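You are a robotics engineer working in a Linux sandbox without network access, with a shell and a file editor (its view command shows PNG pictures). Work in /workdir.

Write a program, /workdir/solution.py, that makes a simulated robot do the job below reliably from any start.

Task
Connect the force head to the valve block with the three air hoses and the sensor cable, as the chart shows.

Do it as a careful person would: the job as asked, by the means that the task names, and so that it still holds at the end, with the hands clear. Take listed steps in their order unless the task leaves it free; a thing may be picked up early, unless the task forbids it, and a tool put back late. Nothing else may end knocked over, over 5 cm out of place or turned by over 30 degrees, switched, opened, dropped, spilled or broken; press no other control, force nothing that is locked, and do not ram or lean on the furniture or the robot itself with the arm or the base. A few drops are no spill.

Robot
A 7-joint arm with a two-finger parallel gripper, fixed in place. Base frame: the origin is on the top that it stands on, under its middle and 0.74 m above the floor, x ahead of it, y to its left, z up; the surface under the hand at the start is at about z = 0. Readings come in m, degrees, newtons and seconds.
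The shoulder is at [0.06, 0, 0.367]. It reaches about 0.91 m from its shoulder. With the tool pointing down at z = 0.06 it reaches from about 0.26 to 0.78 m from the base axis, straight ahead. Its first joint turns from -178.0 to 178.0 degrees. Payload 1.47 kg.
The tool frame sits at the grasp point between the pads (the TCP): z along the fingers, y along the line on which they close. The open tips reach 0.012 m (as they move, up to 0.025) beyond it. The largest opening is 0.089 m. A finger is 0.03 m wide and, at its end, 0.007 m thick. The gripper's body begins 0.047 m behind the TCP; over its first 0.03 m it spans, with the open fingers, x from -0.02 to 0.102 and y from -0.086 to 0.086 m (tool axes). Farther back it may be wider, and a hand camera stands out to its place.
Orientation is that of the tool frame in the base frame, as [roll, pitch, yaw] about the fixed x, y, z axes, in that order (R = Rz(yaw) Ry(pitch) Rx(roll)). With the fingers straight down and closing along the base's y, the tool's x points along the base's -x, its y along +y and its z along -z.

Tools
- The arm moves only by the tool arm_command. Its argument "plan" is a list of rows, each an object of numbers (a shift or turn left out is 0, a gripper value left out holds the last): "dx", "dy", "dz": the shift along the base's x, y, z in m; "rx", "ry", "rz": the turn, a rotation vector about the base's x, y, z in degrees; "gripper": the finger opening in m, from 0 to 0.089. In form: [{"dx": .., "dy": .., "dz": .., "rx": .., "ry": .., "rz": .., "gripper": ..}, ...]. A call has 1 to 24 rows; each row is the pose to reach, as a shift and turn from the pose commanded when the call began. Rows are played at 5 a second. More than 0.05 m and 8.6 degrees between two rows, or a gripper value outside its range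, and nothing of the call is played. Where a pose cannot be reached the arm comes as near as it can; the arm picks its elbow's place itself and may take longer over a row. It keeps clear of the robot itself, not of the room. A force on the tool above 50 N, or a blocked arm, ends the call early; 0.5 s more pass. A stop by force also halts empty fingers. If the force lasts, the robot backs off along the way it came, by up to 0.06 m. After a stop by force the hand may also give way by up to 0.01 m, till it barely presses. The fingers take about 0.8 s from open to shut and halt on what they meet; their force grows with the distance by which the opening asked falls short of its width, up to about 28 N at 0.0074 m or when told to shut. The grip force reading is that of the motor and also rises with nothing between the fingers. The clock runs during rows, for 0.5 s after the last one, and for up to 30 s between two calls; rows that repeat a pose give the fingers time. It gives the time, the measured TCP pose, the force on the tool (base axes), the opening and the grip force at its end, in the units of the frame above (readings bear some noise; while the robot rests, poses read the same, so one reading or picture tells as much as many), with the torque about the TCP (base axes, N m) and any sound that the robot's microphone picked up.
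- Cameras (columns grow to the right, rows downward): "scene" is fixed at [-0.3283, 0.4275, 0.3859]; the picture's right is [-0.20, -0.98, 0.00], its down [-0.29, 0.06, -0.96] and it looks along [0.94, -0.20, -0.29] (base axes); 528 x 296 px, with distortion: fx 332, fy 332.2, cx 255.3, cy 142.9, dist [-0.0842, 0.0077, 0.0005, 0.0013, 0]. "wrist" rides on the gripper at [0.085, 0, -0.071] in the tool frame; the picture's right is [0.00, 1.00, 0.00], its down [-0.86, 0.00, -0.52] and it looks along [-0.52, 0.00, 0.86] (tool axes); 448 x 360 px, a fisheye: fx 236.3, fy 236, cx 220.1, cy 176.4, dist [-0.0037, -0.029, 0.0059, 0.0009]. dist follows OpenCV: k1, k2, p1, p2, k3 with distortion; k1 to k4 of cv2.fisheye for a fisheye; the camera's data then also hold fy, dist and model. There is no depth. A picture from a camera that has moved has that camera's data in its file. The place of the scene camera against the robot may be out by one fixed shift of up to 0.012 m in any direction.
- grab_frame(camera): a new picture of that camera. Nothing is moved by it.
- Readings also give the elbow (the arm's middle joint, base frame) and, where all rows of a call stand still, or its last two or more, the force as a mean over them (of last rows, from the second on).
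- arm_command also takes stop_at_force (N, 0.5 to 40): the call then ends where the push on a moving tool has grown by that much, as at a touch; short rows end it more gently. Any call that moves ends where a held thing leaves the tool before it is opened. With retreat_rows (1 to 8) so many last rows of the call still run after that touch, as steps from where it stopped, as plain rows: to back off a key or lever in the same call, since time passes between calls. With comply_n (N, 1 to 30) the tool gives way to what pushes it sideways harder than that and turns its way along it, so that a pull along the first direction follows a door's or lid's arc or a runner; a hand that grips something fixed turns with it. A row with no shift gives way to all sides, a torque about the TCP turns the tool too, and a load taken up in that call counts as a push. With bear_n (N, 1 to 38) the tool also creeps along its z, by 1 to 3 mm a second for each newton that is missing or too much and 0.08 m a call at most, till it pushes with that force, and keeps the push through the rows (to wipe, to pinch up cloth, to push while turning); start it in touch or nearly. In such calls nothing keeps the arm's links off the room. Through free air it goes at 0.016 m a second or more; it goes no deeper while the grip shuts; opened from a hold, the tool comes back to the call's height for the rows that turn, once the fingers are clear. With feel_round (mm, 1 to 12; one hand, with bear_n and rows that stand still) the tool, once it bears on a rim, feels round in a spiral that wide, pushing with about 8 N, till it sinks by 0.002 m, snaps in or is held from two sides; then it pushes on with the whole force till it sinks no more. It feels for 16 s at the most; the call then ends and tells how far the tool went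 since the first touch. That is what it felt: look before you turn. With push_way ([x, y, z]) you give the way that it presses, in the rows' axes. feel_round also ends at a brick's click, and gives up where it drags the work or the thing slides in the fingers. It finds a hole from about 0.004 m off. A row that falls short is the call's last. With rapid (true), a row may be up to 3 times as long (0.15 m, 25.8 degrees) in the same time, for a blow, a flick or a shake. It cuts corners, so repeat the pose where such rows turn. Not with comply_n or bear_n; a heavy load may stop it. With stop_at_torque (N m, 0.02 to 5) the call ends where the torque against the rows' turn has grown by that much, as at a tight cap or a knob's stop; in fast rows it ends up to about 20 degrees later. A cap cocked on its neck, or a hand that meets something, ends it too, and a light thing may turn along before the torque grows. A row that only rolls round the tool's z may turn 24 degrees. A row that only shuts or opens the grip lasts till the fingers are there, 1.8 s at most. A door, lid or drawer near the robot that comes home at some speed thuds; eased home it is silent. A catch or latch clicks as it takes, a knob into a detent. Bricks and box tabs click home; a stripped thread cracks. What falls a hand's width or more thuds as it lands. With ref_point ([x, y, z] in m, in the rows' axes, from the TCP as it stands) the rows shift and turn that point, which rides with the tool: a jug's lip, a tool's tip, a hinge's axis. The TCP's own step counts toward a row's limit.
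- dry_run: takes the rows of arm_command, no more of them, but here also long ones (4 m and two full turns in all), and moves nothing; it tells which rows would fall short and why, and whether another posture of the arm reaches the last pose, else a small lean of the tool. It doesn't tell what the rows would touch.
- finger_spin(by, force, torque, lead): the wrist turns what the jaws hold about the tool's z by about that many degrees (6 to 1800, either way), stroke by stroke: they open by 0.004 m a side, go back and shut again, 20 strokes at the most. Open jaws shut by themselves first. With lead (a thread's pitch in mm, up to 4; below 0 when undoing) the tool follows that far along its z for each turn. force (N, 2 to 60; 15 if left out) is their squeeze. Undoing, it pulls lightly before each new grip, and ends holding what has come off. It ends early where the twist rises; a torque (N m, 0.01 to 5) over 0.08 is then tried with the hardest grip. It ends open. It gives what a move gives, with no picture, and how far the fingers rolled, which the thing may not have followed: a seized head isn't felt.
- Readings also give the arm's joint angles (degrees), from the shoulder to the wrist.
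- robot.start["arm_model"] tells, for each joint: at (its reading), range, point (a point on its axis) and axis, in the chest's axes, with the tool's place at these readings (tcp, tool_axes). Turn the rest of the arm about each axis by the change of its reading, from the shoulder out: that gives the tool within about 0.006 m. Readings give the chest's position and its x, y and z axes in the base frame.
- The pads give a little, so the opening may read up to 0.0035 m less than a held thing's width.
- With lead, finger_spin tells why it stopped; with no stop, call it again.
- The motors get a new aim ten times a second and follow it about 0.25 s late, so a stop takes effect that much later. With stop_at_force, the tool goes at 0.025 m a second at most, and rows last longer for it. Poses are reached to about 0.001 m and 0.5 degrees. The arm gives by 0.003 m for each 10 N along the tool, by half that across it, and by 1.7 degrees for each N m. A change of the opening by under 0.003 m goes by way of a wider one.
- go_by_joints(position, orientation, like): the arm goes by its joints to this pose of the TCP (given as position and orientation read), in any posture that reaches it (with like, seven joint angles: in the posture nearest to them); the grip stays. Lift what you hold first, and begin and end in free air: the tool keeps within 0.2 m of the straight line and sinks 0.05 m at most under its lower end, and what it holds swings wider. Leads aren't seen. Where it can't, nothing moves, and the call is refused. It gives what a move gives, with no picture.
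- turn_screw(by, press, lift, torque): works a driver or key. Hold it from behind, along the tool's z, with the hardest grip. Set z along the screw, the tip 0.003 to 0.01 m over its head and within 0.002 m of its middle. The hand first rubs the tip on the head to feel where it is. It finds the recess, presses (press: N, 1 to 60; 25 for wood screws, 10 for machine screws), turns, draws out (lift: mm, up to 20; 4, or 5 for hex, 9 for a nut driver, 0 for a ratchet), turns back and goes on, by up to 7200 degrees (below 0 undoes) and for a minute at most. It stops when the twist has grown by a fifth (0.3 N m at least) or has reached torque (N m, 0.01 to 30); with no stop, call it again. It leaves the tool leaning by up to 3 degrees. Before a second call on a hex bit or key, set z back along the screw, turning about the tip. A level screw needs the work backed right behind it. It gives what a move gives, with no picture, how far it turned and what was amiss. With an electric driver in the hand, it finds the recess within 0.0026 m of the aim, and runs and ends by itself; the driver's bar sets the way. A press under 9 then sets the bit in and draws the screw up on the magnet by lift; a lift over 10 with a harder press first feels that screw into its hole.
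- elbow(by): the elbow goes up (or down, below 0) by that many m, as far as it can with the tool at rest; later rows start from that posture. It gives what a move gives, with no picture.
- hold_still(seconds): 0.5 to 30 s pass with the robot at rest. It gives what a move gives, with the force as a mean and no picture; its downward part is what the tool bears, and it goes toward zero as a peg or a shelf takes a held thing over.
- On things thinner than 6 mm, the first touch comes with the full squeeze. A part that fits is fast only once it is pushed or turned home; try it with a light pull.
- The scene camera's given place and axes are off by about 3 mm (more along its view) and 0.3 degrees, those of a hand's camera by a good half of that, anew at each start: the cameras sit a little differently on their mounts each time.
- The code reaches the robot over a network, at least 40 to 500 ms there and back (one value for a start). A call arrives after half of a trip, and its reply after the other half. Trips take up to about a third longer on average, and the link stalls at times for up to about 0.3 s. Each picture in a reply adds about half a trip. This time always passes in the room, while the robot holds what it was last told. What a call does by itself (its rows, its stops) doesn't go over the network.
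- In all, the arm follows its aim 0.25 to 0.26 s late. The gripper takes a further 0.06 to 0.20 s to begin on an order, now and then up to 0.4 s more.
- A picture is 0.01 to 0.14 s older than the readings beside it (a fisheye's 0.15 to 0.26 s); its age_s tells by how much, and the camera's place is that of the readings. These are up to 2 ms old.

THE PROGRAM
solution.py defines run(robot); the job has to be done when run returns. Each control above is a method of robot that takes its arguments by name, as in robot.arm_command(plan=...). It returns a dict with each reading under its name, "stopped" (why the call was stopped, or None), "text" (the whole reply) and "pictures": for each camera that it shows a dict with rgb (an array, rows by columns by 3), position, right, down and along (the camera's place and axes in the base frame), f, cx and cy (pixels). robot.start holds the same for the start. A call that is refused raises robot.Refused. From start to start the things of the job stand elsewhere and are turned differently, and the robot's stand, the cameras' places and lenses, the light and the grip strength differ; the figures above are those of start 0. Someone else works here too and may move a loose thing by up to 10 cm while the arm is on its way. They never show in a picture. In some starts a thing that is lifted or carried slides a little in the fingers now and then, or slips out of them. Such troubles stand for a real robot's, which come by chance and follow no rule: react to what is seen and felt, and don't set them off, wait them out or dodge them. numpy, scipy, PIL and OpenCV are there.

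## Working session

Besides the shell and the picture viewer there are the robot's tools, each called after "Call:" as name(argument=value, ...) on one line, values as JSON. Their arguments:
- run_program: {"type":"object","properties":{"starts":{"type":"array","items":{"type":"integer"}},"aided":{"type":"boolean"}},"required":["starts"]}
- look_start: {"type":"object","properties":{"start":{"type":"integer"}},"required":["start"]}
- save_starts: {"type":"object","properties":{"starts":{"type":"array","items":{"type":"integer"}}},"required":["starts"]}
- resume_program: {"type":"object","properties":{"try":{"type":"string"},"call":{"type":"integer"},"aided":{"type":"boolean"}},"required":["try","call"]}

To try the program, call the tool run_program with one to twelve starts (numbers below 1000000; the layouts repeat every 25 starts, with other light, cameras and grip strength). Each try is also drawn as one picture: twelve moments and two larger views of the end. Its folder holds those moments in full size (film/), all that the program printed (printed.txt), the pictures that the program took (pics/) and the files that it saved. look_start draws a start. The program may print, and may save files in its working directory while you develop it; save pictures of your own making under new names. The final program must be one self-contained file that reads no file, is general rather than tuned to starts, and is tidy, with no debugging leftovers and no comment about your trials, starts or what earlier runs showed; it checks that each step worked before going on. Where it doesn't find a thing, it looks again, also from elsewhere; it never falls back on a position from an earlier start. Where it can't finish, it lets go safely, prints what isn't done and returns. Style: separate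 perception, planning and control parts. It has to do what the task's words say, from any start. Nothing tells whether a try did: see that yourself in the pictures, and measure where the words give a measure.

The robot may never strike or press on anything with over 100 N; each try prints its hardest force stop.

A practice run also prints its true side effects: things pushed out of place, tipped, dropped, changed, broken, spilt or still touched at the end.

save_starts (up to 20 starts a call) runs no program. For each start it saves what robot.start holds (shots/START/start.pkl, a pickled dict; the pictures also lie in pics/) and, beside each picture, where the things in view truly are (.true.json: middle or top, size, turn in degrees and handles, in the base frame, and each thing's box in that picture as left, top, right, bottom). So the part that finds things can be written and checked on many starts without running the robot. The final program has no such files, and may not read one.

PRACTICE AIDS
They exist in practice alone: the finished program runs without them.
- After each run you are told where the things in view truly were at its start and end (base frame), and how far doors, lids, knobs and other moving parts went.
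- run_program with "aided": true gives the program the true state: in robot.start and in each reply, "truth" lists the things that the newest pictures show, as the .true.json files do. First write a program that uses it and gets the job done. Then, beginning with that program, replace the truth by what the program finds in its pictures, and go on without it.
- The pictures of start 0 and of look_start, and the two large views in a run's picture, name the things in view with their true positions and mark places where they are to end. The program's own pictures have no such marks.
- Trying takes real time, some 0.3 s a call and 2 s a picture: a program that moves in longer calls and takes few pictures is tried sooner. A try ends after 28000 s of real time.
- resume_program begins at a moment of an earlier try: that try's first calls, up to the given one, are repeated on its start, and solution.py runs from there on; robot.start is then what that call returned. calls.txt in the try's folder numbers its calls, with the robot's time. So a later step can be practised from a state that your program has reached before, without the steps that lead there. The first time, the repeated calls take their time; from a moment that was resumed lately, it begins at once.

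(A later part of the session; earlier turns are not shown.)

Call:
resume_program(try="022_start413", call=140)

```text
start 413: the program ran to its end; ended at 401 s after 44 calls; force stops 0; side effects: none; picture: runs/023_start413/film.png
truly, at the start (base frame, m): red air hose middle [0.404, 0.287, 0.006]; red coupling middle [0.655, 0.345, 0.007], turned 84.0 degrees; red coupling middle [0.159, 0.206, 0.008], turned -158.0 degrees; blue air hose middle [0.395, 0.278, 0.005]; blue coupling middle [0.623, 0.372, 0.008], turned -55.0 degrees; blue coupling middle [0.146, 0.292, 0.007], turned 74.0 degrees; yellow sensor cable middle [0.581, 0.151, 0.003]; yellow connector middle [0.836, 0.12, 0.007], turned 86.0 degrees; yellow connector middle [0.326, 0.181, 0.007], turned 88.0 degrees; black air hose middle [0.492, 0.155, 0.005]; black coupling middle [0.745, 0.191, 0.007], turned 114.0 degrees; black coupling middle [0.235, 0.161, 0.007], turned 76.0 degrees
truly, at the end (base frame, m): red air hose middle [0.511, 0.289, 0.018]; red coupling middle [0.746, 0.378, 0.008], turned 105.0 degrees; red coupling middle [0.361, 0.117, 0.055], turned 1.0 degrees; blue air hose middle [0.478, 0.293, 0.005]; blue coupling middle [0.713, 0.389, 0.007], turned -58.0 degrees; blue coupling middle [0.225, 0.265, 0.008], turned 90.0 degrees; yellow sensor cable middle [0.579, 0.198, 0.019]; yellow connector middle [0.818, 0.137, 0.007], turned -111.0 degrees; yellow connector middle [0.403, 0.117, 0.055], turned -179.0 degrees; black air hose middle [0.517, 0.202, 0.005]; black coupling middle [0.774, 0.186, 0.008], turned -97.0 degrees; black coupling middle [0.26, 0.191, 0.008], turned 101.0 degrees
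Not done: the blue lead's plug on the near block; the black lead's plug on the near block; the yellow lead's plug on the far block; the red lead's plug on the far block; the blue lead's plug on the far block; the black lead's plug on the far block
```

```bash
cd /workdir; cat src/00_head.py src/10_geometry.py src/20_view.py
```

```text
"""Hook a force head up to a valve block with three air hoses and a sensor cable.

The program has four parts: geometry, perception (pictures to places), planning
(places to poses) and control (poses to robot calls).  Lengths are in metres and
angles in degrees.  A "lead" is a hose or the cable, with a plug at each end.
"""
import functools
import itertools
from dataclasses import dataclass, field, replace

import cv2
import numpy as np
from scipy import ndimage, optimize
from scipy.spatial.transform import Rotation

COLOURS = ("yellow", "red", "blue", "black")
UP = np.array([0.0, 0.0, 1.0])

# Sizes of the equipment.
SOCKET_PITCH = 0.042
SOCKET_HEIGHT = 0.055
RING_RADII = (0.0062, 0.0105)
BLOCK_HALF_LENGTH = 0.094
BLOCK_DEPTH = 0.095
BLOCK_HEIGHT = 0.11
TABLE_EDGE = 0.305  # in front of the blocks
HOSE_RADIUS = 0.003
HOSE_LENGTH = 0.47
NOSE_RADIUS, PLUG_RADIUS, BOOT_RADIUS = 0.0035, 0.0075, 0.0046
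PLUG_AREA = 0.00065
# Where each part of a plug ends, measured back from the tip of its nose.
NOSE_END, COLLAR_END, BODY_END, BOOT_END = 0.013, 0.019, 0.042, 0.053
BODY_MIDDLE = (COLLAR_END + BODY_END) / 2

# Sizes of the robot.
SHOULDER = np.array([0.06, 0.0, 0.367])
WRIST_REACH, HAND_LENGTH = 0.715, 0.205
CAMERA_IN_TOOL = np.array([0.085, 0.0, -0.071])
CAMERA_LEAN = 31.1
FINGER_REACH = 0.025
FINGER_HALF_WIDTH = 0.015
FINGER_THICKNESS = 0.007
WIDE_OPEN = 0.089


# ============================================================================
# Geometry
# ============================================================================

def direction(heading):
    """The level unit vector with this heading, or one for each of an array of headings."""
    angle = np.radians(heading)
    return np.stack([np.cos(angle), np.sin(angle), np.zeros_like(angle)], axis=-1)


def heading_of(vector):
    return float(np.degrees(np.arctan2(vector[1], vector[0])))


def wrap(angle, about=0.0):
    """The same angle, within half a turn of `about`."""
    return (angle - about + 180.0) % 360.0 - 180.0 + about


def level(point, z=0.0):
    return np.asarray(point) * [1.0, 1.0, 0.0] + z * UP


def turned(vectors, angles):
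    """Level vectors, turned about the vertical."""
    return vectors[..., :1] * direction(angles) + vectors[..., 1:2] * direction(angles + 90)


def plane_grid(corner, across, down, columns, rows):
    """A rows x columns array of points, one step `across` per column and `down` per row."""
    i, j = np.meshgrid(np.arange(columns), np.arange(rows))
    return corner + i[..., None] * np.asarray(across) + j[..., None] * np.asarray(down)


def filled(corners, count):
    """`count` points on each line between two corners of a solid."""
    first, second = np.triu_indices(len(corners), 1)
    return np.linspace(corners[first], corners[second], count).reshape(-1, 3)


@dataclass
class Pose:
    """A pose of the tool.

    The hand's camera looks toward `heading`.  `tilt` leans the fingers from straight
    down toward the heading and `roll` leans them toward the left of it.  Headings are
    not wrapped, so they also tell which way round the wrist turns.
    """
    position: np.ndarray
    heading: float
    tilt: float = 0.0
    roll: float = 0.0

    @property
    def axes(self):
        turn = Rotation.from_euler("ZXY", [self.heading, self.roll, -self.tilt], degrees=True)
        return turn.as_matrix() @ np.diag([-1.0, 1.0, -1.0])

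    @property
    def fingertips(self):
        return self.position + FINGER_REACH * self.axes[:, 2]

    def at(self, position):
        return Pose(np.asarray(position, float), self.heading, self.tilt, self.roll)

    def shifted(self, shift):
        return self.at(self.position + shift)

    def raised_to(self, z):
        return self.at(level(self.position, z))

    def toward(self, other, share):
        def mix(a, b):
            return a + (b - a) * share
        return Pose(mix(self.position, other.position), mix(self.heading, other.heading),
                    mix(self.tilt, other.tilt), mix(self.roll, other.roll))


@dataclass
class Plug:
    """A plug whose nose points toward `heading`, and upward by `pitch`."""
    colour: str
    tip: np.ndarray
    heading: float
    pitch: float = 0.0
    score: float = 0.0

    @property
    def axis(self):
        pitch = np.radians(self.pitch)
        return np.cos(pitch) * direction(self.heading) + np.sin(pitch) * UP

    def point(self, behind_tip):
        return self.tip - behind_tip * self.axis

    @property
    def middle(self):
        return self.point(BODY_MIDDLE)

    def covers(self, points, margin):
        """Which points of the table lie under the plug, or within `margin` of it."""
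        behind = (self.tip - points) @ direction(self.heading)
        radius = np.where(behind < NOSE_END, NOSE_RADIUS, PLUG_RADIUS)
        return ((np.abs((points - self.tip) @ direction(self.heading + 90)) < radius + margin)
                & (np.abs(behind - BOOT_END / 2) < BOOT_END / 2 + margin))


def hand_parts(opening):
    """The hand as convex clouds of points in the tool's frame: four finger parts, body, camera."""
    def slab(*levels):
        return np.array([(x, y, z) for xs, ys, z in levels for x in xs for y in ys])
    parts = []
    for side in (-1, 1):
        def across(thickness):
            return side * opening / 2, side * (opening / 2 + thickness)
        narrow, wide = (-FINGER_HALF_WIDTH, FINGER_HALF_WIDTH), (-0.024, 0.024)
        parts += [slab((narrow, across(FINGER_THICKNESS), FINGER_REACH), (narrow, across(0.016), 0.0),
                       (narrow, across(0.016), -0.015)),
                  slab((narrow, across(0.016), -0.015), (narrow, across(0.041), -0.028),
                       (wide, across(0.053), -0.04), (wide, across(0.053), -0.065))]
    body, camera = ((-0.03, 0.03), (-0.066, 0.066)), ((0.0, 0.102), (-0.02, 0.02))
    return parts + [slab((*body, -0.06), (*body, -0.14)), slab((*camera, -0.047), (*camera, -0.1))]


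@functools.lru_cache
def hand_points(opening):
    return np.unique(np.vstack([filled(part, 5) for part in hand_parts(opening)]).round(5), axis=0)


@dataclass
class Box:
    """An upright box: a footprint turned by `heading`, from height `low` to `high`.

    The hand keeps `berth` away from it.
    """
    centre: np.ndarray
    heading: float
    half_size: tuple
    low: float
    high: float
    berth: float = 0.005

    def reaching_down(self):
        return replace(self, low=0.0)

    def corners(self):
        along, across = direction(self.heading), direction(self.heading + 90)
        return np.array([level(self.centre, z) + a * self.half_size[0] * along
                         + b * self.half_size[1] * across
                         for z in (self.low, self.high)
                         for a, b in ((-1, -1), (1, -1), (1, 1), (-1, 1))])

    def distance(self, points):
        """Distance of each point from the box; negative inside."""
        offset = points - self.centre
        beyond = np.stack([np.abs(offset @ direction(self.heading)) - self.half_size[0],
                           np.abs(offset @ direction(self.heading + 90)) - self.half_size[1],
                           np.maximum(self.low - points[..., 2], points[..., 2] - self.high)], -1)
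        return np.linalg.norm(np.maximum(beyond, 0), axis=-1) + np.minimum(beyond.max(-1), 0)


ROBOT_PLATE = Box(np.array([-0.01, 0.04, 0.0]), 0.0, (0.146, 0.176), 0.068, 0.10, 0.025)
ROBOT_FOOT = Box(np.array([0.0, 0.04, 0.0]), 0.0, (0.11, 0.11), 0.0, 0.07)


@dataclass
class Block:
    """A block with a row of four sockets; `inward` is the heading of a plug going in."""
    centre: np.ndarray
    inward: float

    @property
    def outward(self):
        return -direction(self.inward)

    @property
    def right(self):
        """To the right, for someone who faces the sockets."""
        return direction(self.inward - 90)

    def socket(self, index):
        return self.centre + (index - 1.5) * SOCKET_PITCH * self.right

    def boxes(self):
        """The body, and the fittings on top of it, which stand back from the face."""
        middle = level(self.centre) - self.outward * BLOCK_DEPTH / 2
        return [Box(middle, self.inward, (BLOCK_DEPTH / 2, BLOCK_HALF_LENGTH), 0.0, BLOCK_HEIGHT),
                Box(middle - self.outward * 0.008, self.inward,
                    (BLOCK_DEPTH / 2 - 0.008, BLOCK_HALF_LENGTH), 0.0, BLOCK_HEIGHT + 0.032)]


@dataclass(eq=False)
class Port:
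    """A socket and the lead it is to take; `side` is -1 on the near block and 1 on the far one."""
    colour: str
    side: int
    mouth: np.ndarray
    inward: float

    def point(self, in_front):
        return self.mouth - in_front * direction(self.inward)

    @property
    def hose_start(self):
        """Where the hose leaves a plug that is home."""
        return self.point(BOOT_END - NOSE_END)

    def __str__(self):
        return f"the {self.colour} lead's plug on the {'near' if self.side < 0 else 'far'} block"


class Bench:
    """The two blocks, their filled ports, and axes that run along them (u) and out from their faces (n)."""

    def __init__(self, blocks, filled=()):
        self.blocks, self.filled = blocks, set(filled)
        self.origin = level(np.mean([block.centre for block in blocks], axis=0))
        self.inward = float(np.mean([block.inward for block in blocks]))
        self.along = direction(self.inward + 90)
        self.outward = -direction(self.inward)

    @property
    def obstacles(self):
        plugs = [Box(port.point(0.02), port.inward, (0.022, 0.009), port.mouth[2] - 0.009, port.mouth[2] + 0.009)
                 for port in self.filled]
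        return [box for block in self.blocks for box in block.boxes()] + plugs + [ROBOT_PLATE, ROBOT_FOOT]

    def anchor(self, port):
        """The other port of this port's lead, if that one is filled."""
        return next((other for other in self.filled if other.colour == port.colour), None)

    def hose_height(self, colour, places):
        """How high a lead would be at these places, as it sinks from its sockets to the table."""
        heights = [np.interp(np.linalg.norm(level(places - port.mouth), axis=-1), (0.07, 0.22), (port.mouth[2], 0))
                   for port in self.filled if port.colour == colour]
        lowest = SOCKET_HEIGHT / 2 if len(heights) == 2 else PLUG_RADIUS
        return np.max([np.full(places.shape[:-1], lowest), *heights], axis=0)

    def point(self, u, n, z=0.0):
        return self.origin + u * self.along + n * self.outward + z * UP

    def u(self, points):
        return (points - self.origin) @ self.along

    def n(self, points):
        return (points - self.origin) @ self.outward


# ============================================================================
# Perception
# ============================================================================

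class View:
    """A picture of the hand's fisheye camera, white-balanced, with its place in space.

    `mount` is the error of the camera's mount: a shift and a rotation vector in the
    camera's own axes.  `fingers` are the hand's parts that stand in the picture.
    """

    def __init__(self, picture, mount, fingers):
        self.fingers = fingers
        self.given_origin = np.array(picture["position"], float)
        axes = np.column_stack([picture["right"], picture["down"], picture["along"]])
        self.given_axes = Rotation.from_matrix(axes).as_matrix()
        self.focal = np.array([picture["f"], picture["fy"]])
        self.middle = np.array([picture["cx"], picture["cy"]])
        self.distortion = np.array(picture["dist"][:4], float)
        self.rgb = self._balanced(np.asarray(picture["rgb"], np.float32))
        self.remount(mount)

    def remount(self, mount):
        self.origin = self.given_origin + self.given_axes @ mount[:3]
        self.axes = self.given_axes @ Rotation.from_rotvec(mount[3:6]).as_matrix()

    @staticmethod
    def _balanced(rgb):
        """Scale the colours so that the grey table reads about (1, 1, 1)."""
        rows, columns = rgb.shape[:2]
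        pixels = rgb[:rows * 3 // 5:3, columns // 5:columns * 4 // 5:3].reshape(-1, 3) + 1
        grey = pixels[pixels.min(1) > 0.7 * pixels.max(1)]
        if len(grey) < 100:
            grey = pixels
        brightness = grey.sum(1)
        return rgb / np.median(grey[brightness >= np.median(brightness)], axis=0)

    def _stretch(self, angle):
        return np.polyval(np.r_[self.distortion[::-1], 1.0], angle ** 2)

    def project(self, points):
        local = (np.asarray(points) - self.origin) @ self.axes
        radius = np.hypot(local[..., 0], local[..., 1]) + 1e-12
        angle = np.minimum(np.arctan2(radius, local[..., 2]), 1.5)
        scale = angle * self._stretch(angle) / radius
        return local[..., :2] * scale[..., None] * self.focal + self.middle

    def rays(self, pixels):
        flat = (np.asarray(pixels, float) - self.middle) / self.focal
        radius = np.linalg.norm(flat, axis=-1, keepdims=True) + 1e-12
        angle = radius
        for _ in range(8):
            angle = radius / self._stretch(angle)
        return np.concatenate([flat / radius * np.sin(angle), np.cos(angle)], -1) @ self.axes.T

    def at_height(self, pixels, z):
        rays = self.rays(pixels)
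        return self.origin + rays * ((z - self.origin[2]) / rays[..., 2:])

    def sample(self, image, points, outside=0.0):
        """Values of an image of this view at a two-dimensional array of points."""
        where = self.project(points).astype(np.float32)
        return cv2.remap(image, where, None, cv2.INTER_LINEAR, borderValue=(outside,) * 3)

    def shows(self, points):
        """Which points lie inside the lens's circle and clear of the hand's body."""
        pixels = self.project(points)
        rows, columns = self.rgb.shape[:2]
        return ((pixels.min(-1) >= 1) & (pixels[..., 0] <= columns - 2)
                & (pixels[..., 1] <= rows * 0.86)
                & (np.linalg.norm((pixels - self.middle) / self.focal, axis=-1) < 0.98))

    def clear_of(self, solids):
        """The mask of the usable pixels that none of these convex clouds of points covers."""
        rows, columns = self.rgb.shape[:2]
        pixels = plane_grid(np.zeros(2), (1, 0), (0, 1), columns, rows)
        mask = self.shows(self.origin + self.rays(pixels)).astype(np.uint8)
        for solid in solids:
            points = filled(solid, 7)
            points = points[(points - self.origin) @ self.axes[:, 2] > 0]
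            if len(points):
                cv2.fillConvexPoly(mask, cv2.convexHull(self.project(points).round().astype(np.int32)), 0)
        return mask > 0


def peak_of(scores):
    """The highest score of a map and its (column, row), to a fraction of a cell.

    A peak on the map's edge is no peak: its place is None.
    """
    row, column = np.unravel_index(np.argmax(scores), scores.shape)
    if not (0 < row < scores.shape[0] - 1 and 0 < column < scores.shape[1] - 1):
        return scores[row, column], None

    def offset(before, top, after):
        return 0.5 * (before - after) / min(before - 2 * top + after, -1e-9)
    return scores[row, column], np.array([column + offset(*scores[row, column - 1:column + 2]),
                                          row + offset(*scores[row - 1:row + 2, column])])
```

```bash
cd /workdir; cat src/30_planning.py src/40_arm.py
```

```text
# ============================================================================
# Planning
# ============================================================================

PARK = Pose(np.array([0.38, 0.28, 0.42]), -75.0)
SEARCH_POSES = [Pose(np.array([0.42, 0.30, 0.25]), -75.0, 20.0),
                Pose(np.array([0.38, 0.28, 0.28]), -45.0, 20.0),
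                Pose(np.array([0.48, 0.28, 0.28]), -105.0, 15.0)]
# How far behind its tip a plug is gripped: by its body, or by its boot to push on the body from behind.
GRIP_STATION, BOOT_STATION = 0.035, BODY_END + FINGER_HALF_WIDTH + 0.003
RUN_INS = (0.0, -0.008, 0.01, 0.02, 0.03, 0.04, 0.05, 0.06)
LEANS = (0.0, 7.0, 14.0, 20.0)
CARRY_HEIGHT, TRAVEL_HEIGHT = 0.11, 0.18
PLUG_OPENING, HOSE_OPENING = 0.024, 0.018
SAFE_OUT = TABLE_EDGE - 0.095


def aim(target, heading, tilt, distance, above=0.0):
    """The pose whose camera sees `target` at this distance, `above` degrees off its axis."""
    pose = Pose(np.zeros(3), heading, tilt)
    lean = np.radians(tilt + CAMERA_LEAN - above)
    sight = np.sin(lean) * direction(heading) - np.cos(lean) * UP
    return pose.at(target - distance * sight - pose.axes @ CAMERA_IN_TOOL)


def label_pose(block, attempt):
    return aim(block.centre, block.inward + (0, -8, 8)[attempt], 36, 0.19 - 0.01 * attempt, 8)


def calibration_poses(bench):
    near, far = bench.blocks
    return [aim(near.centre, near.inward - 42, 12, 0.25), label_pose(near, 0), label_pose(far, 0),
            aim(far.centre, far.inward + 42, 12, 0.25), Pose(bench.point(0, 0.08, 0.17), bench.inward)]


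def chart_route(bench, attempt):
    """Poses that rise in front of the chart and then look down on it."""
    return [Pose(bench.point(0, 0.05, 0.42), bench.inward, 15),
            Pose(bench.point((0, -0.02, 0.02)[attempt], -0.08, 0.50 - 0.01 * attempt), bench.inward, 30)]


def table_poses(bench, side, attempt=0):
    """Poses for looking at the table: this side of it, all of it, and the other side."""
    aside = (0.0, 0.04, -0.04)[attempt % 3]
    return [Pose(bench.point(u + aside * side, n + abs(aside), z), bench.inward)
            for u, n, z in ((0.16 * side, 0.17, 0.22), (0, 0.15, 0.30), (-0.16 * side, 0.17, 0.22))]


def inspection_poses(block):
    return [Pose(level(block.centre + out * block.outward + aside * block.right, 0.17), block.inward)
            for out, aside in ((0.04, 0.0), (0.08, 0.04), (0.08, -0.04))]


def ports_of(bench, wiring):
    return [Port(colour, side, block.socket(wiring[colour][k]), block.inward)
            for k, (side, block) in enumerate(zip((-1, 1), bench.blocks)) for colour in COLOURS]


def stretch(pose):
    """How far out from the shoulder's axis this pose takes the wrist."""
    return np.linalg.norm(level(pose.position - HAND_LENGTH * pose.axes[:, 2] - SHOULDER))


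def within_reach(pose):
    """The pose, drawn in and turned as far as the arm's length and the wrist's range require."""
    bearing = heading_of(pose.position - SHOULDER)
    excess = max(stretch(pose) - WRIST_REACH + np.interp(pose.position[2], (0.1, 0.3), (0.0, 0.035)), 0)
    return replace(pose.shifted(-excess * direction(bearing)),
                   heading=float(np.clip(pose.heading, bearing - 350, bearing - 5)))


def can_take(bench, pose, opening, margin=0.0):
    """Whether the hand can come straight down to this pose, with `margin` to spare around it."""
    wrist_turn = heading_of(pose.position - SHOULDER) - pose.heading
    if not (0.2 + margin < stretch(pose) < WRIST_REACH and 5 + 600 * margin < wrist_turn < 350 - 600 * margin):
        return False
    points = hand_points(opening) @ pose.axes.T + pose.position
    return all(box.distance(level(pose.position, box.low)) > 0.2
               or box.reaching_down().distance(points).min() > box.berth + margin for box in bench.obstacles)


@dataclass
class Grasp:
    """A grip at a place on the table, `station` behind the tip of a lead that runs along `facing`.

    The fingers land `run_in` nearer the tip and slide back along the table, which sweeps
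    off any other lead that crosses there.
    """
    place: np.ndarray
    heading: float
    facing: float
    station: float
    run_in: float = 0.0

    @property
    def on_plug(self):
        return self.station < BOOT_END

    @property
    def opening(self):
        return PLUG_OPENING if self.on_plug else HOSE_OPENING

    def pose(self):
        """The fingertips stand on the table.  For a plug that lies far out, the hand leans."""
        for tilt in LEANS if self.on_plug else LEANS[:1]:
            pose = Pose(np.zeros(3), self.heading, tilt)
            pose = pose.at(level(self.place, FINGER_HALF_WIDTH * np.sin(np.radians(tilt))) - pose.fingertips)
            if stretch(pose.shifted(max(self.run_in, 0) * direction(self.facing))) < WRIST_REACH - 0.01:
                break
        return pose

    @property
    def landing(self):
        return self.pose.shifted(self.run_in * direction(self.facing))

    def has_room(self, bench, margin=0.0):
        return bench.n(self.place) < TABLE_EDGE - 0.015 - margin and all(
            can_take(bench, pose, self.opening, margin) for pose in (self.pose, self.landing)[:1 + bool(self.run_in)])

    @property
    def effort(self):
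        if self.on_plug:
            return self.pose.tilt / 100 + (0.15 + 6 * abs(self.run_in) if self.run_in else 0.0)
        twist = self.heading - self.facing
        return 1.0 + 6 * self.station + abs(twist) / 1800 + abs(wrap(2 * twist)) / 80


class Crowding:
    """Tells how much the other leads are in the way of grips on one lead."""

    def __init__(self, table, colour):
        self.table, self.low, self.high = table, table.clutter(colour), table.clutter(colour, above=0.02)

    def _share(self, image, pose, nearest, farthest):
        offsets = np.array([(x, side * y, 0) for x in np.linspace(-0.018, 0.018, 15)
                            for y in np.arange(nearest, farthest + 0.001, 0.0015) for side in (-1, 1)])
        return self.table.read(image, level(pose.fingertips + turned(offsets, pose.heading), HOSE_RADIUS)).mean()

    def cost(self, grasp):
        """No lead may be under the fingertips, and no raised one between them or close beside them."""
        inner, outer = (PLUG_RADIUS if grasp.on_plug else HOSE_RADIUS) + 0.003, grasp.opening / 2 + FINGER_THICKNESS
        return (grasp.effort + 30 * self._share(self.low, grasp.landing, inner, outer)
                + 15 * self._share(self.high, grasp.landing, 0.0, outer)
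                + 3 * self._share(self.high, grasp.landing, outer, outer + 0.015))


@dataclass
class Record:
    """What has been tried for one port: where grips failed, and where its plug was laid."""
    failed: list = field(default_factory=list)
    laid: list = field(default_factory=list)

    @property
    def attempts(self):
        return len(self.failed) + len(self.laid)


@dataclass
class Sighting:
    """The loose end that belongs in a port, and the map in which it was found."""
    port: Port
    end: End
    table: TableMap


@dataclass
class Step:
    """One thing to do for a port: a grip, and where to lay the lead if it is a grip on its hose.

    `hardship` tells how much harder the other leads make it.
    """
    sighting: Sighting
    grasp: Grasp
    rest: Grasp = None
    plug_place: np.ndarray = None
    hardship: float = 0.0

    @property
    def port(self):
        return self.sighting.port


def natural_heading(port, heading):
    """The heading of a loose end, counted so that turning it to its port leaves no loop."""
    return wrap(heading, port.inward + 90 * port.side)


def sight(port, table):
    """The sighting of this port's loose end; None if the map does not show its lead."""
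    ends = list(table.ends[port.colour])
    if anchor := table.bench.anchor(port):
        end = ends[0] if ends else table.end_from(anchor)
    else:
        if len(ends) == 1:
            ends.append(End(None, ends[0].hose[::-1]))
        elif not ends and (hose := table.find_hose(port.colour)) is not None:
            ends = [End(None, hose), End(None, hose[::-1])]
        end = max(ends, key=lambda end: port.side * table.bench.u(end.hose[0]), default=None)
    return end and Sighting(port, end, table)


def plug_grasps(plug, port):
    heading = natural_heading(port, plug.heading)
    return [Grasp(level(plug.point(GRIP_STATION)), heading, heading, GRIP_STATION, run_in) for run_in in RUN_INS]


def hose_grasps(end, port, farthest):
    """Grips all along a hose, with the hand either way round, and square or a little askew."""
    for k in range(3, len(end.hose) - 2):
        facing = natural_heading(port, heading_of(end.hose[k - 2] - end.hose[k + 2]))
        if (station := end.station + k * TableMap.STEP) < farthest:
            for flip, skew in itertools.product((0, -180, 180), (0, -11, 11)):
                yield Grasp(level(end.hose[k]), facing + flip + skew, facing, station)


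def seen_again(grasp, table, port):
    """The same grip as a closer view shows it; None if the lead has gone or there is no room."""
    grasps = []
    if grasp.on_plug:
        grasps = [seen for end in table.ends[port.colour] for seen in plug_grasps(end.plug, port)]
    elif found := table.hose_near(port.colour, grasp.place, grasp.heading):
        point, heading = found
        facing = grasp.facing + wrap(2 * (heading - grasp.facing)) / 2
        grasps = [Grasp(level(point + shift * direction(facing)), heading + skew, facing, grasp.station + abs(shift))
                  for skew in (0, -6, 6, -12, 12) for shift in (0, -0.005, 0.005)]
    return min((seen for seen in grasps if np.linalg.norm(seen.place - grasp.place) < 0.06
                and abs(seen.facing - grasp.facing) < 40 and seen.has_room(table.bench, -0.003)),
               key=Crowding(table, port.colour).cost, default=None)


def free_layings(grasp, sighting, bend):
    """Ways to lay a lead with two loose ends: the grip's places, the plug's places, the turns, the costs.

    The hoses are stiff: the whole lead follows the hand, and pushes on the others.  So it is
    turned little, and must not be sent toward the table's edge.
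    """
    port, bench = sighting.port, sighting.table.bench
    most = max(30, 120 * min(0.1 / grasp.station, 1) ** 2) // 15 * 15
    u, n, turns = (values.ravel() for values in np.meshgrid(
        np.arange(-0.345, 0.346, 0.015), np.arange(0.07, 0.251, 0.015), np.arange(-most, most + 1, 15)))
    plugs = bench.point(u[:, None], n[:, None])
    places = plugs - (grasp.station - BODY_MIDDLE) * direction(grasp.facing + bend + turns)
    course = sighting.end.course[::-6]
    outermost = bench.n(places[:, None] + turned(course - grasp.place, 0.8 * turns[:, None])).max(1)
    slants = port.side * (grasp.facing + bend + turns - port.inward)
    costs = (np.abs(turns) / 200 + np.abs(slants - 75) / 400 + 3 * np.maximum((places - grasp.place) @ bench.outward, 0)
             + 30 * np.maximum(outermost - max(bench.n(course).max(), SAFE_OUT), 0))
    return places, plugs, turns, np.where((slants > 15) & (slants < 120), costs, np.inf)


def anchored_layings(grasp, port, anchor):
    """The same for a lead with one end in its port, which only stays in an easy arc from there."""
    bends, shapes = (values.ravel() for values in np.meshgrid(np.arange(66, 151, 3), np.geomspace(1.3, 6, 12)))
    shares = 1 - np.linspace(1, 0, 30) ** shapes[:, None]
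    headings = port.inward + port.side * (180 - bends[:, None] * shares)
    places = level(anchor.hose_start) + direction(headings).mean(1) * (HOSE_LENGTH + BOOT_END - grasp.station - 0.01)
    plugs = places + (grasp.station - BODY_MIDDLE) * direction(headings[:, -1])
    span = plugs - level(anchor.hose_start)
    costs = (6 * np.maximum(0.42 - np.linalg.norm(span, axis=1), 0)
             + 6 * np.maximum(-span @ direction(anchor.inward) - 0.11, 0))
    return places, plugs, headings[:, -1] - grasp.facing, costs


def relaying(grasp, sighting, record, ready):
    """The step that lays a lead, held by its hose, in the open; or None.

    With `ready`, the hand must then be able to take its plug.
    """
    port, table, bench = sighting.port, sighting.table, sighting.table.bench
    if anchor := bench.anchor(port):
        places, plugs, turns, costs = anchored_layings(grasp, port, anchor)
        plug_heading, margin = grasp.facing, 0.02
    else:
        bend = np.clip(wrap(heading_of(sighting.end.middle - grasp.place) - grasp.facing), -10, 10)
        places, plugs, turns, costs = free_layings(grasp, sighting, bend)
        plug_heading = grasp.facing + 1.5 * bend
        margin = min(0.015 + 0.15 * max(grasp.station - 0.1, 0) + 0.008 * len(record.laid), 0.04)
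    clutter = table.clutter(port.colour, blur=0.014)
    costs = (costs + 12 * table.read(clutter, plugs) + 4 * table.read(clutter, places)
             + 4 * np.linalg.norm(places - grasp.place, axis=1)
             + 10 * np.maximum(np.linalg.norm(level(plugs - SHOULDER), axis=1) - WRIST_REACH, 0)
             + sum(np.linalg.norm(plugs - spot, axis=1) < 0.03 for spot in record.failed + record.laid))
    in_the_open = (np.minimum(bench.n(places), bench.n(plugs)) > 0.06) & (bench.n(plugs) < TABLE_EDGE - 0.035)
    for k in sorted(np.flatnonzero(in_the_open & np.isfinite(costs)), key=costs.__getitem__):
        rest = Grasp(places[k], grasp.heading + turns[k], grasp.facing + turns[k], grasp.station)
        on_plug = Grasp(plugs[k], plug_heading + turns[k], plug_heading + turns[k], GRIP_STATION)
        if (on_plug.has_room(bench, margin) if ready else bench.n(plugs[k]) > 0.15) and rest.has_room(bench):
            return Step(sighting, grasp, rest, plugs[k])
    return None


def step_for(sighting, record):
    """The easiest step for a loose end; None if there is none."""
    port, end, table = sighting.port, sighting.end, sighting.table
    crowding, anchor = Crowding(table, port.colour), table.bench.anchor(port)

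    def cost(grasp):
        return crowding.cost(grasp) + 2 * sum(np.linalg.norm(grasp.place - spot) < 0.02 for spot in record.failed)
    grasps = [*(plug_grasps(end.plug, port) if end.plug else []), *hose_grasps(end, port, 0.3 if anchor else 0.38)]
    if anchor and len(end.hose) < 30 and (from_anchor := table.end_from(anchor)):
        grasps += hose_grasps(from_anchor, port, 0.3)
    grasps = [grasp for grasp in grasps if grasp.has_room(table.bench)]
    for ready, grasp in itertools.product((True, False), sorted(grasps, key=cost)[:12]):
        if step := Step(sighting, grasp) if grasp.on_plug else relaying(grasp, sighting, record, ready):
            return replace(step, hardship=cost(grasp) - min(other.effort for other in grasps))
    return None


def hindrance(step, other):
    """How much it would hinder the other step if this one came first."""
    port, table, bench = step.port, step.sighting.table, step.sighting.table.bench
    u = bench.u(port.mouth)
    corners = [bench.point(u - port.side * inward, n) for inward, n in ((0, 0.02), (0, 0.12), (0.04, 0.19), (0.13, 0.23))]
    arch = np.vstack([np.linspace(first, second, 10) for first, second in zip(corners, corners[1:])])

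    def under_arch(points, part=slice(None)):
        return np.linalg.norm(level(np.array(points)[:, None] - arch[part]), axis=-1).min() < 0.03
    buried = (under_arch([other.sighting.end.middle, other.grasp.place])
              or (other.rest is not None and under_arch(other.sighting.end.course, slice(11)))
              or not other.grasp.has_room(Bench(bench.blocks, bench.filled | {port})))
    crossed = under_arch(other.sighting.end.course) and abs(bench.u(other.port.mouth)) < abs(u)
    lifted = sum(table.lies_on(other.port.colour, port.colour, step.sighting.end.hose[:count]) for count in (18, 32))
    return max(buried * (1.5 if other.rest else 1.0), 0.45 * crossed) * (0.3 if step.rest else 1.0) + 0.6 * lifted


def next_step(sightings, records, last_port):
    """The step to do next on one block; None if there is none.

    The block is filled from the inside outward, unless that would bury or lift another end,
    another lead is in the way, a lead lies near the table's edge or has just been laid ready.
    """
    steps = [step for sighting in sightings if (step := step_for(sighting, records[sighting.port]))]

    def cost(step):
        bench, record = step.sighting.table.bench, records[step.port]
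        outermost = bench.n(step.sighting.end.middle if bench.anchor(step.port) else step.sighting.end.course).max()
        return (abs(bench.u(step.port.mouth)) + min(step.hardship, 1.5) + 0.3 * len(record.failed)
                + sum(hindrance(step, other) for other in steps if other is not step)
                - 12 * np.clip(outermost - SAFE_OUT - 0.03, 0, 0.06) - 0.5 * (step.port is last_port))
    for step in steps: LOG('   option', step.port.colour, cost(step), step.hardship, [hindrance(step, o) for o in steps if o is not step], step.sighting.end.plug, step.grasp, step.rest)
    return min(steps, key=cost, default=None)


def out_front(bench, pose):
    return pose.shifted(max(0.055 - bench.n(pose.position), 0) * bench.outward)


def carry_route(bench, start, goal):
    """Poses that lift a lead and carry it, clear of the blocks, to above the goal."""
    start, goal = start.raised_to(CARRY_HEIGHT), goal.raised_to(CARRY_HEIGHT)
    return [start, out_front(bench, start), out_front(bench, goal)]


def is_buried(grasp, sighting):
    """Whether another lead lies on, or arches over, the stretch between a grip and its plug."""
    table, colour, end = sighting.table, sighting.port.colour, sighting.end
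    hose = end.hose[:round((grasp.station - end.station) / TableMap.STEP) + 1]
    return (table.read(table.clutter(colour, above=0.02, blur=0.004), np.vstack([end.middle, hose])).max() > 0.2
            or any(table.lies_on(other, colour, hose) for other in COLOURS if other != colour))


def relay_route(bench, start, step, high):
    """Poses that carry a held hose to above its resting place.

    The `high` way draws it up and back, out from under the other leads, and lays it on top
    of them.  Half of a lead with two loose ends stays on the table, or it would curl up.
    """
    station, rest, anchor = step.grasp.station, step.rest, bench.anchor(step.port)
    behind = HOSE_LENGTH + BOOT_END - station
    height = max(min(0.03 + station, 0.3 if anchor else 0.025 + 0.5 * behind) * high, CARRY_HEIGHT)
    back = 0.5 * station if high and (anchor or is_buried(step.grasp, step.sighting)) else 0.0
    top = start.shifted(-back * direction(step.grasp.facing)).raised_to(height)
    beyond = rest.pose.shifted(0.2 * height * direction(rest.facing)).raised_to(height)
    corners = [start.raised_to(CARRY_HEIGHT), out_front(bench, top), out_front(bench, beyond),
               rest.pose.raised_to(CARRY_HEIGHT * 0.7)]
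    route = [first.toward(second, share) for first, second in zip(corners, corners[1:]) for share in (0.25, 0.5, 0.75, 1)]
    if anchor:
        route = [on_leash(pose, anchor.hose_start, 0.86 * (behind - 0.01)) for pose in route]
    return [corners[0], *map(within_reach, route), rest.pose.shifted(0.02 * UP)]


def on_leash(pose, post, length):
    """The pose, drawn in so that its fingertips are within this length of the post."""
    offset = pose.fingertips - post
    rise = min(offset[2], 0.55 * length)
    share = min(np.sqrt(length ** 2 - rise ** 2) / np.linalg.norm(level(offset)), 1)
    return pose.shifted(level(share * offset, rise) - offset)


def pose_at_port(port, tool, plug, gap):
    """The pose that holds the plug, as `tool` now does, `gap` in front of its socket."""
    tip_in_tool = (plug.tip - tool.position) @ tool.axes
    pose = Pose(np.zeros(3), tool.heading + wrap(port.inward - plug.heading, port.inward - tool.heading),
                float(np.clip(tool.tilt - plug.pitch, -6, 24)))
    return pose.at(port.point(gap) - pose.axes @ tip_in_tool)


def search_offsets(port):
    """Shifts across a socket at which to try a plug, the likeliest first; its height is the least sure."""
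    shifts = [(0.0022 * i, 0.00125 * j) for i in (-1, 0, 1) for j in range(-6, 7) if (i + j) % 2 == 0]
    return [aside * direction(port.inward + 90) + up * UP
            for aside, up in sorted(shifts, key=lambda shift: np.hypot(1.5 * shift[0], shift[1]))]


def pose_round_plug(port, proud, station):
    """The pose whose fingers stand on either side of a plug that is this far proud of its socket."""
    return Pose(port.point(station - NOSE_END + proud) + (FINGER_REACH - PLUG_RADIUS) * UP, port.inward)


def carried(plug, tool, new_tool):
    """The held plug after the tool has gone from one pose to another."""
    turn = new_tool.axes @ tool.axes.T
    axis = turn @ plug.axis
    return Plug(plug.colour, new_tool.position + turn @ (plug.tip - tool.position),
                heading_of(axis), float(np.degrees(np.arcsin(axis[2]))))


# ============================================================================
# Control
# ============================================================================

# What the opening reads on a plug and on a hose, and forces in newtons.
PLUG_WIDTHS, HOSE_WIDTHS = (0.012, 0.0172), (0.0012, 0.0075)
FEEL_FORCE, PUSH_FORCE, PULL_FORCE = 12, 29, 7


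class Trouble(Exception):
    """A step did not work; the hand has to let go and look again."""


class Arm:
    """Moves the tool between poses and keeps track of the pose last commanded.

    `latched` is set by the snap of a plug going home and cleared by the pop of one coming out.
    """

    ROW_SHIFT, ROW_TURN, MOST_ROWS = 0.035, 8.0, 24

    def __init__(self, robot):
        self.robot = robot
        self.reading = robot.start
        self.mount = np.zeros(6)
        self.latched = False
        self.pose = Pose(np.zeros(3), 0.0)
        self.pose = self.measured

    @property
    def measured(self):
        axes = Rotation.from_euler("xyz", self.reading["orientation"], degrees=True).as_matrix()
        turn = Rotation.from_matrix(axes @ np.diag([-1.0, 1.0, -1.0]))
        heading, roll, pitch = turn.as_euler("ZXY", degrees=True)
        return Pose(np.array(self.reading["position"], float), wrap(heading, self.pose.heading), -pitch, roll)

    @property
    def force(self):
        return np.array(self.reading.get("mean force", self.reading["wrist_force"]), float)

    @property
    def width(self):
        return self.reading["width"]

    def _row(self, pose, opening):
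        turn = Rotation.from_matrix(pose.axes @ self.pose.axes.T).as_rotvec(degrees=True)
        row = dict(zip(("dx", "dy", "dz", "rx", "ry", "rz"),
                       map(float, np.r_[pose.position - self.pose.position, turn])))
        if opening is not None:
            row["gripper"] = float(opening)
        return row

    def _steps(self, goals, row_shift):
        steps, last = [], self.pose
        for goal in goals:
            turn = np.linalg.norm([goal.heading - last.heading, goal.tilt - last.tilt,
                                   goal.roll - last.roll])
            count = int(np.ceil(max(np.linalg.norm(goal.position - last.position) / row_shift,
                                    turn / self.ROW_TURN, 1)))
            steps += [last.toward(goal, k / count) for k in range(1, count + 1)]
            last = goal
        return steps

    def _play(self, steps, opening=None, **options):
        """One call.  Returns whether it ran to its end."""
        corners = np.array([pose.position for pose in (self.pose, *steps)])
        self.reading = self.robot.arm_command(
            plan=[self._row(step, opening) for step in steps], **options)
        text, heard = self.reading["text"], str(self.reading.get("heard"))
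        if "snap" in heard or "pop" in heard:
            self.latched = heard.rfind("snap") > heard.rfind("pop")
        stopped = self.reading["stopped"] or ("stop_at_force" in options and "out of reach" in text)
        self.pose = self.measured if stopped or "commanded pose is now the measured" in text else steps[-1]
        if "commanded pose now lies on the row's line" in text:
            path = np.linspace(corners[:-1], corners[1:], 30).reshape(-1, 3)
            self.pose = self.pose.at(path[np.argmin(np.linalg.norm(path - self.pose.position, axis=1))])
        return not stopped

    def _follow(self, steps, opening=None, **options):
        """As many calls as the steps need, none of which turns by half a turn.  Whether all ran."""
        while steps:
            count = self.MOST_ROWS
            while abs(steps[:count][-1].heading - self.pose.heading) > 170:
                count -= 1
            if not self._play(steps[:count], opening, **options):
                return False
            steps = steps[count:]
        return True

    def move(self, *goals, opening=None, rest=0, row_shift=ROW_SHIFT):
        """Go through free air by way of the goals, then stand still for `rest` rows."""
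        if not self._follow(self._steps(goals, row_shift) + [goals[-1]] * rest, opening):
            raise Trouble("a move was stopped: " + str(self.reading["stopped"]))
        reached = self.measured
        miss = np.linalg.norm(reached.position - self.pose.position)
        if miss > 0.012 or (rest > 1 and (miss > 0.0035 or np.abs(reached.axes - self.pose.axes).max() > 0.02)):
            self.pose = reached
        if miss > 0.012:
            raise Trouble("the arm fell short of a pose")

    def creep(self, *goals, force, row_shift=0.005):
        """Go slowly by way of the goals till the push grows by `force`; True if that ended it."""
        return not self._follow(self._steps(goals, row_shift), stop_at_force=force)

    def grip(self, opening):
        self._play([self.pose] * 3, opening)
        return self.width

    def unfold(self, pose):
        """Go to a pose by the joints, elbow up and with the wrist's range around it."""
        bearing = heading_of(pose.position - SHOULDER)
        posture = [bearing, -10, 0, 115, 0, 70, bearing - pose.heading - 180]
        orientation = Rotation.from_matrix(pose.axes).as_euler("xyz", degrees=True)
        self.reading = self.robot.go_by_joints(position=pose.position.tolist(),
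                                               orientation=orientation.tolist(), like=posture)
        self.pose = pose
        if self.reading["stopped"]:
            self.pose = self.measured

    def centre_elbow(self):
        """Undo the elbow's drift to one side, which would shorten the reach toward the base."""
        if abs(self.reading["joint angles"][2]) > 10:
            self.unfold(self.pose)

    def look(self, *route, opening=None):
        """Go by way of the route, come to rest, and take a picture with the hand's camera."""
        if route:
            self.move(*route, opening=opening, rest=3)
        tool = self.measured
        fingers = [tool.position + part @ tool.axes.T for part in hand_parts(self.width)[:4]]
        return View(self.robot.grab_frame(camera="wrist")["pictures"]["wrist"], self.mount, fingers)
```

```bash
cd /workdir; cat runs/023_start413/log.txt | cut -c1-250; cat runs/023_start413/printed.txt; cat dev/log.py
```

```text
t332 v1 sits yellow -1 0.55 1.28 0.66 [0.47 0.91 0.63]
t341 v1 note reseat 0.0013 0.0600 0.0091 True
t346 v2 sits yellow -1 0.53 -1.07 -0.0956 [0.41 0.92 0.65]
t354 v2 note reseat 0.0000 0.0600 0.0093 False
t359 v3 sits yellow -1 0.52 -0.84 0.30 [0.42 0.91 0.63]
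t361 v4 sits yellow -1 0.52 -0.74 0.0881 [0.42 0.90 0.63]
t369 v4 note reseat -0.0007 0.0350 0.0151 False
t374 v5 sits yellow -1 0.52 -0.68 0.19 [0.42 0.91 0.62]
t382 v5 note reseat -0.0007 0.0600 0.0095 False
t387 v6 sits yellow -1 0.52 -0.81 0.0818 [0.42 0.90 0.64]
t396 v6 note reseat -0.0008 0.0600 0.0095 False
t401 v7 sits yellow -1 0.52 -0.73 0.0384 [0.42 0.90 0.64]
t401 v7 loose 0
t401 v7 !! Not done: the blue lead's plug on the near block; the black lead's plug on the near block; the yellow lead's plug on the far block; the red lead's plug on the far block; the blue lead's plug on the far block; the black lead's plug on the f
Not done: the blue lead's plug on the near block; the black lead's plug on the near block; the yellow lead's plug on the far block; the red lead's plug on the far block; the blue lead's plug on the far block; the black lead's plug on the far block


import pickle
_STATE = {'robot': None, 'n': 0, 'arm': None}
def _fmt(x):
    if isinstance(x, Grasp): return 'G(%.3f %.3f t%.0f h%.0f st%.3f f%.0f r%.0f)' % (*x.place[:2], x.pose.tilt, x.heading, x.station, x.facing, x.run_in*1000)
    if isinstance(x, Pose): return '%.3f %.3f %.3f h%.0f' % (*x.position, x.heading)
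    if isinstance(x, Plug): return 'Plug(%s h%.1f s%.2f)' % (_fmt(x.point(0.026)), x.heading, x.score)
    if isinstance(x, (float, np.floating)): return '%.4f' % x if abs(x) < 0.1 else '%.2f' % x
    if isinstance(x, (np.ndarray, list)): return '[' + ' '.join(map(_fmt, x)) + ']'
    return str(x)
def LOG(*a):
    arm = _STATE['arm']
    open('log.txt', 'a').write('t%.0f v%d ' % (arm.reading['time_s'], _STATE['n']) + ' '.join(map(_fmt, a)) + '\n')
_print = print
def print(*a):
    LOG('!!', *a); _print(*a)
_init = Arm.__init__
def _init2(self, robot):
    _init(self, robot); _STATE['arm'] = self
Arm.__init__ = _init2
_look = Arm.look
def _look2(self, *route, **k):
    v = _look(self, *route, **k); _STATE['n'] += 1
    job = _STATE.get('job'); b = job.bench if job else None
    pickle.dump(dict(mount=self.mount, width=self.width, tool=vars(self.measured), q=self.reading['joint angles'],
                     blocks=b and [vars(x) for x in b.blocks], filled=b and [vars(p) for p in b.filled]), open('v%03d.pkl' % _STATE['n'], 'wb'))
    return v
Arm.look = _look2
_jinit = Job.__init__
def _jinit2(self, robot):
    _jinit(self, robot); _STATE['job'] = self
Job.__init__ = _jinit2
_play0 = Arm._play
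def _play2(self, steps, opening=None, **o):
    r = _play0(self, steps, opening, **o)
    open('replies.txt', 'a').write('--- %s %s %s\n%s\n' % (_fmt(steps[-1]), opening, o, self.reading['text']))
    return r
Arm._play = _play2
```

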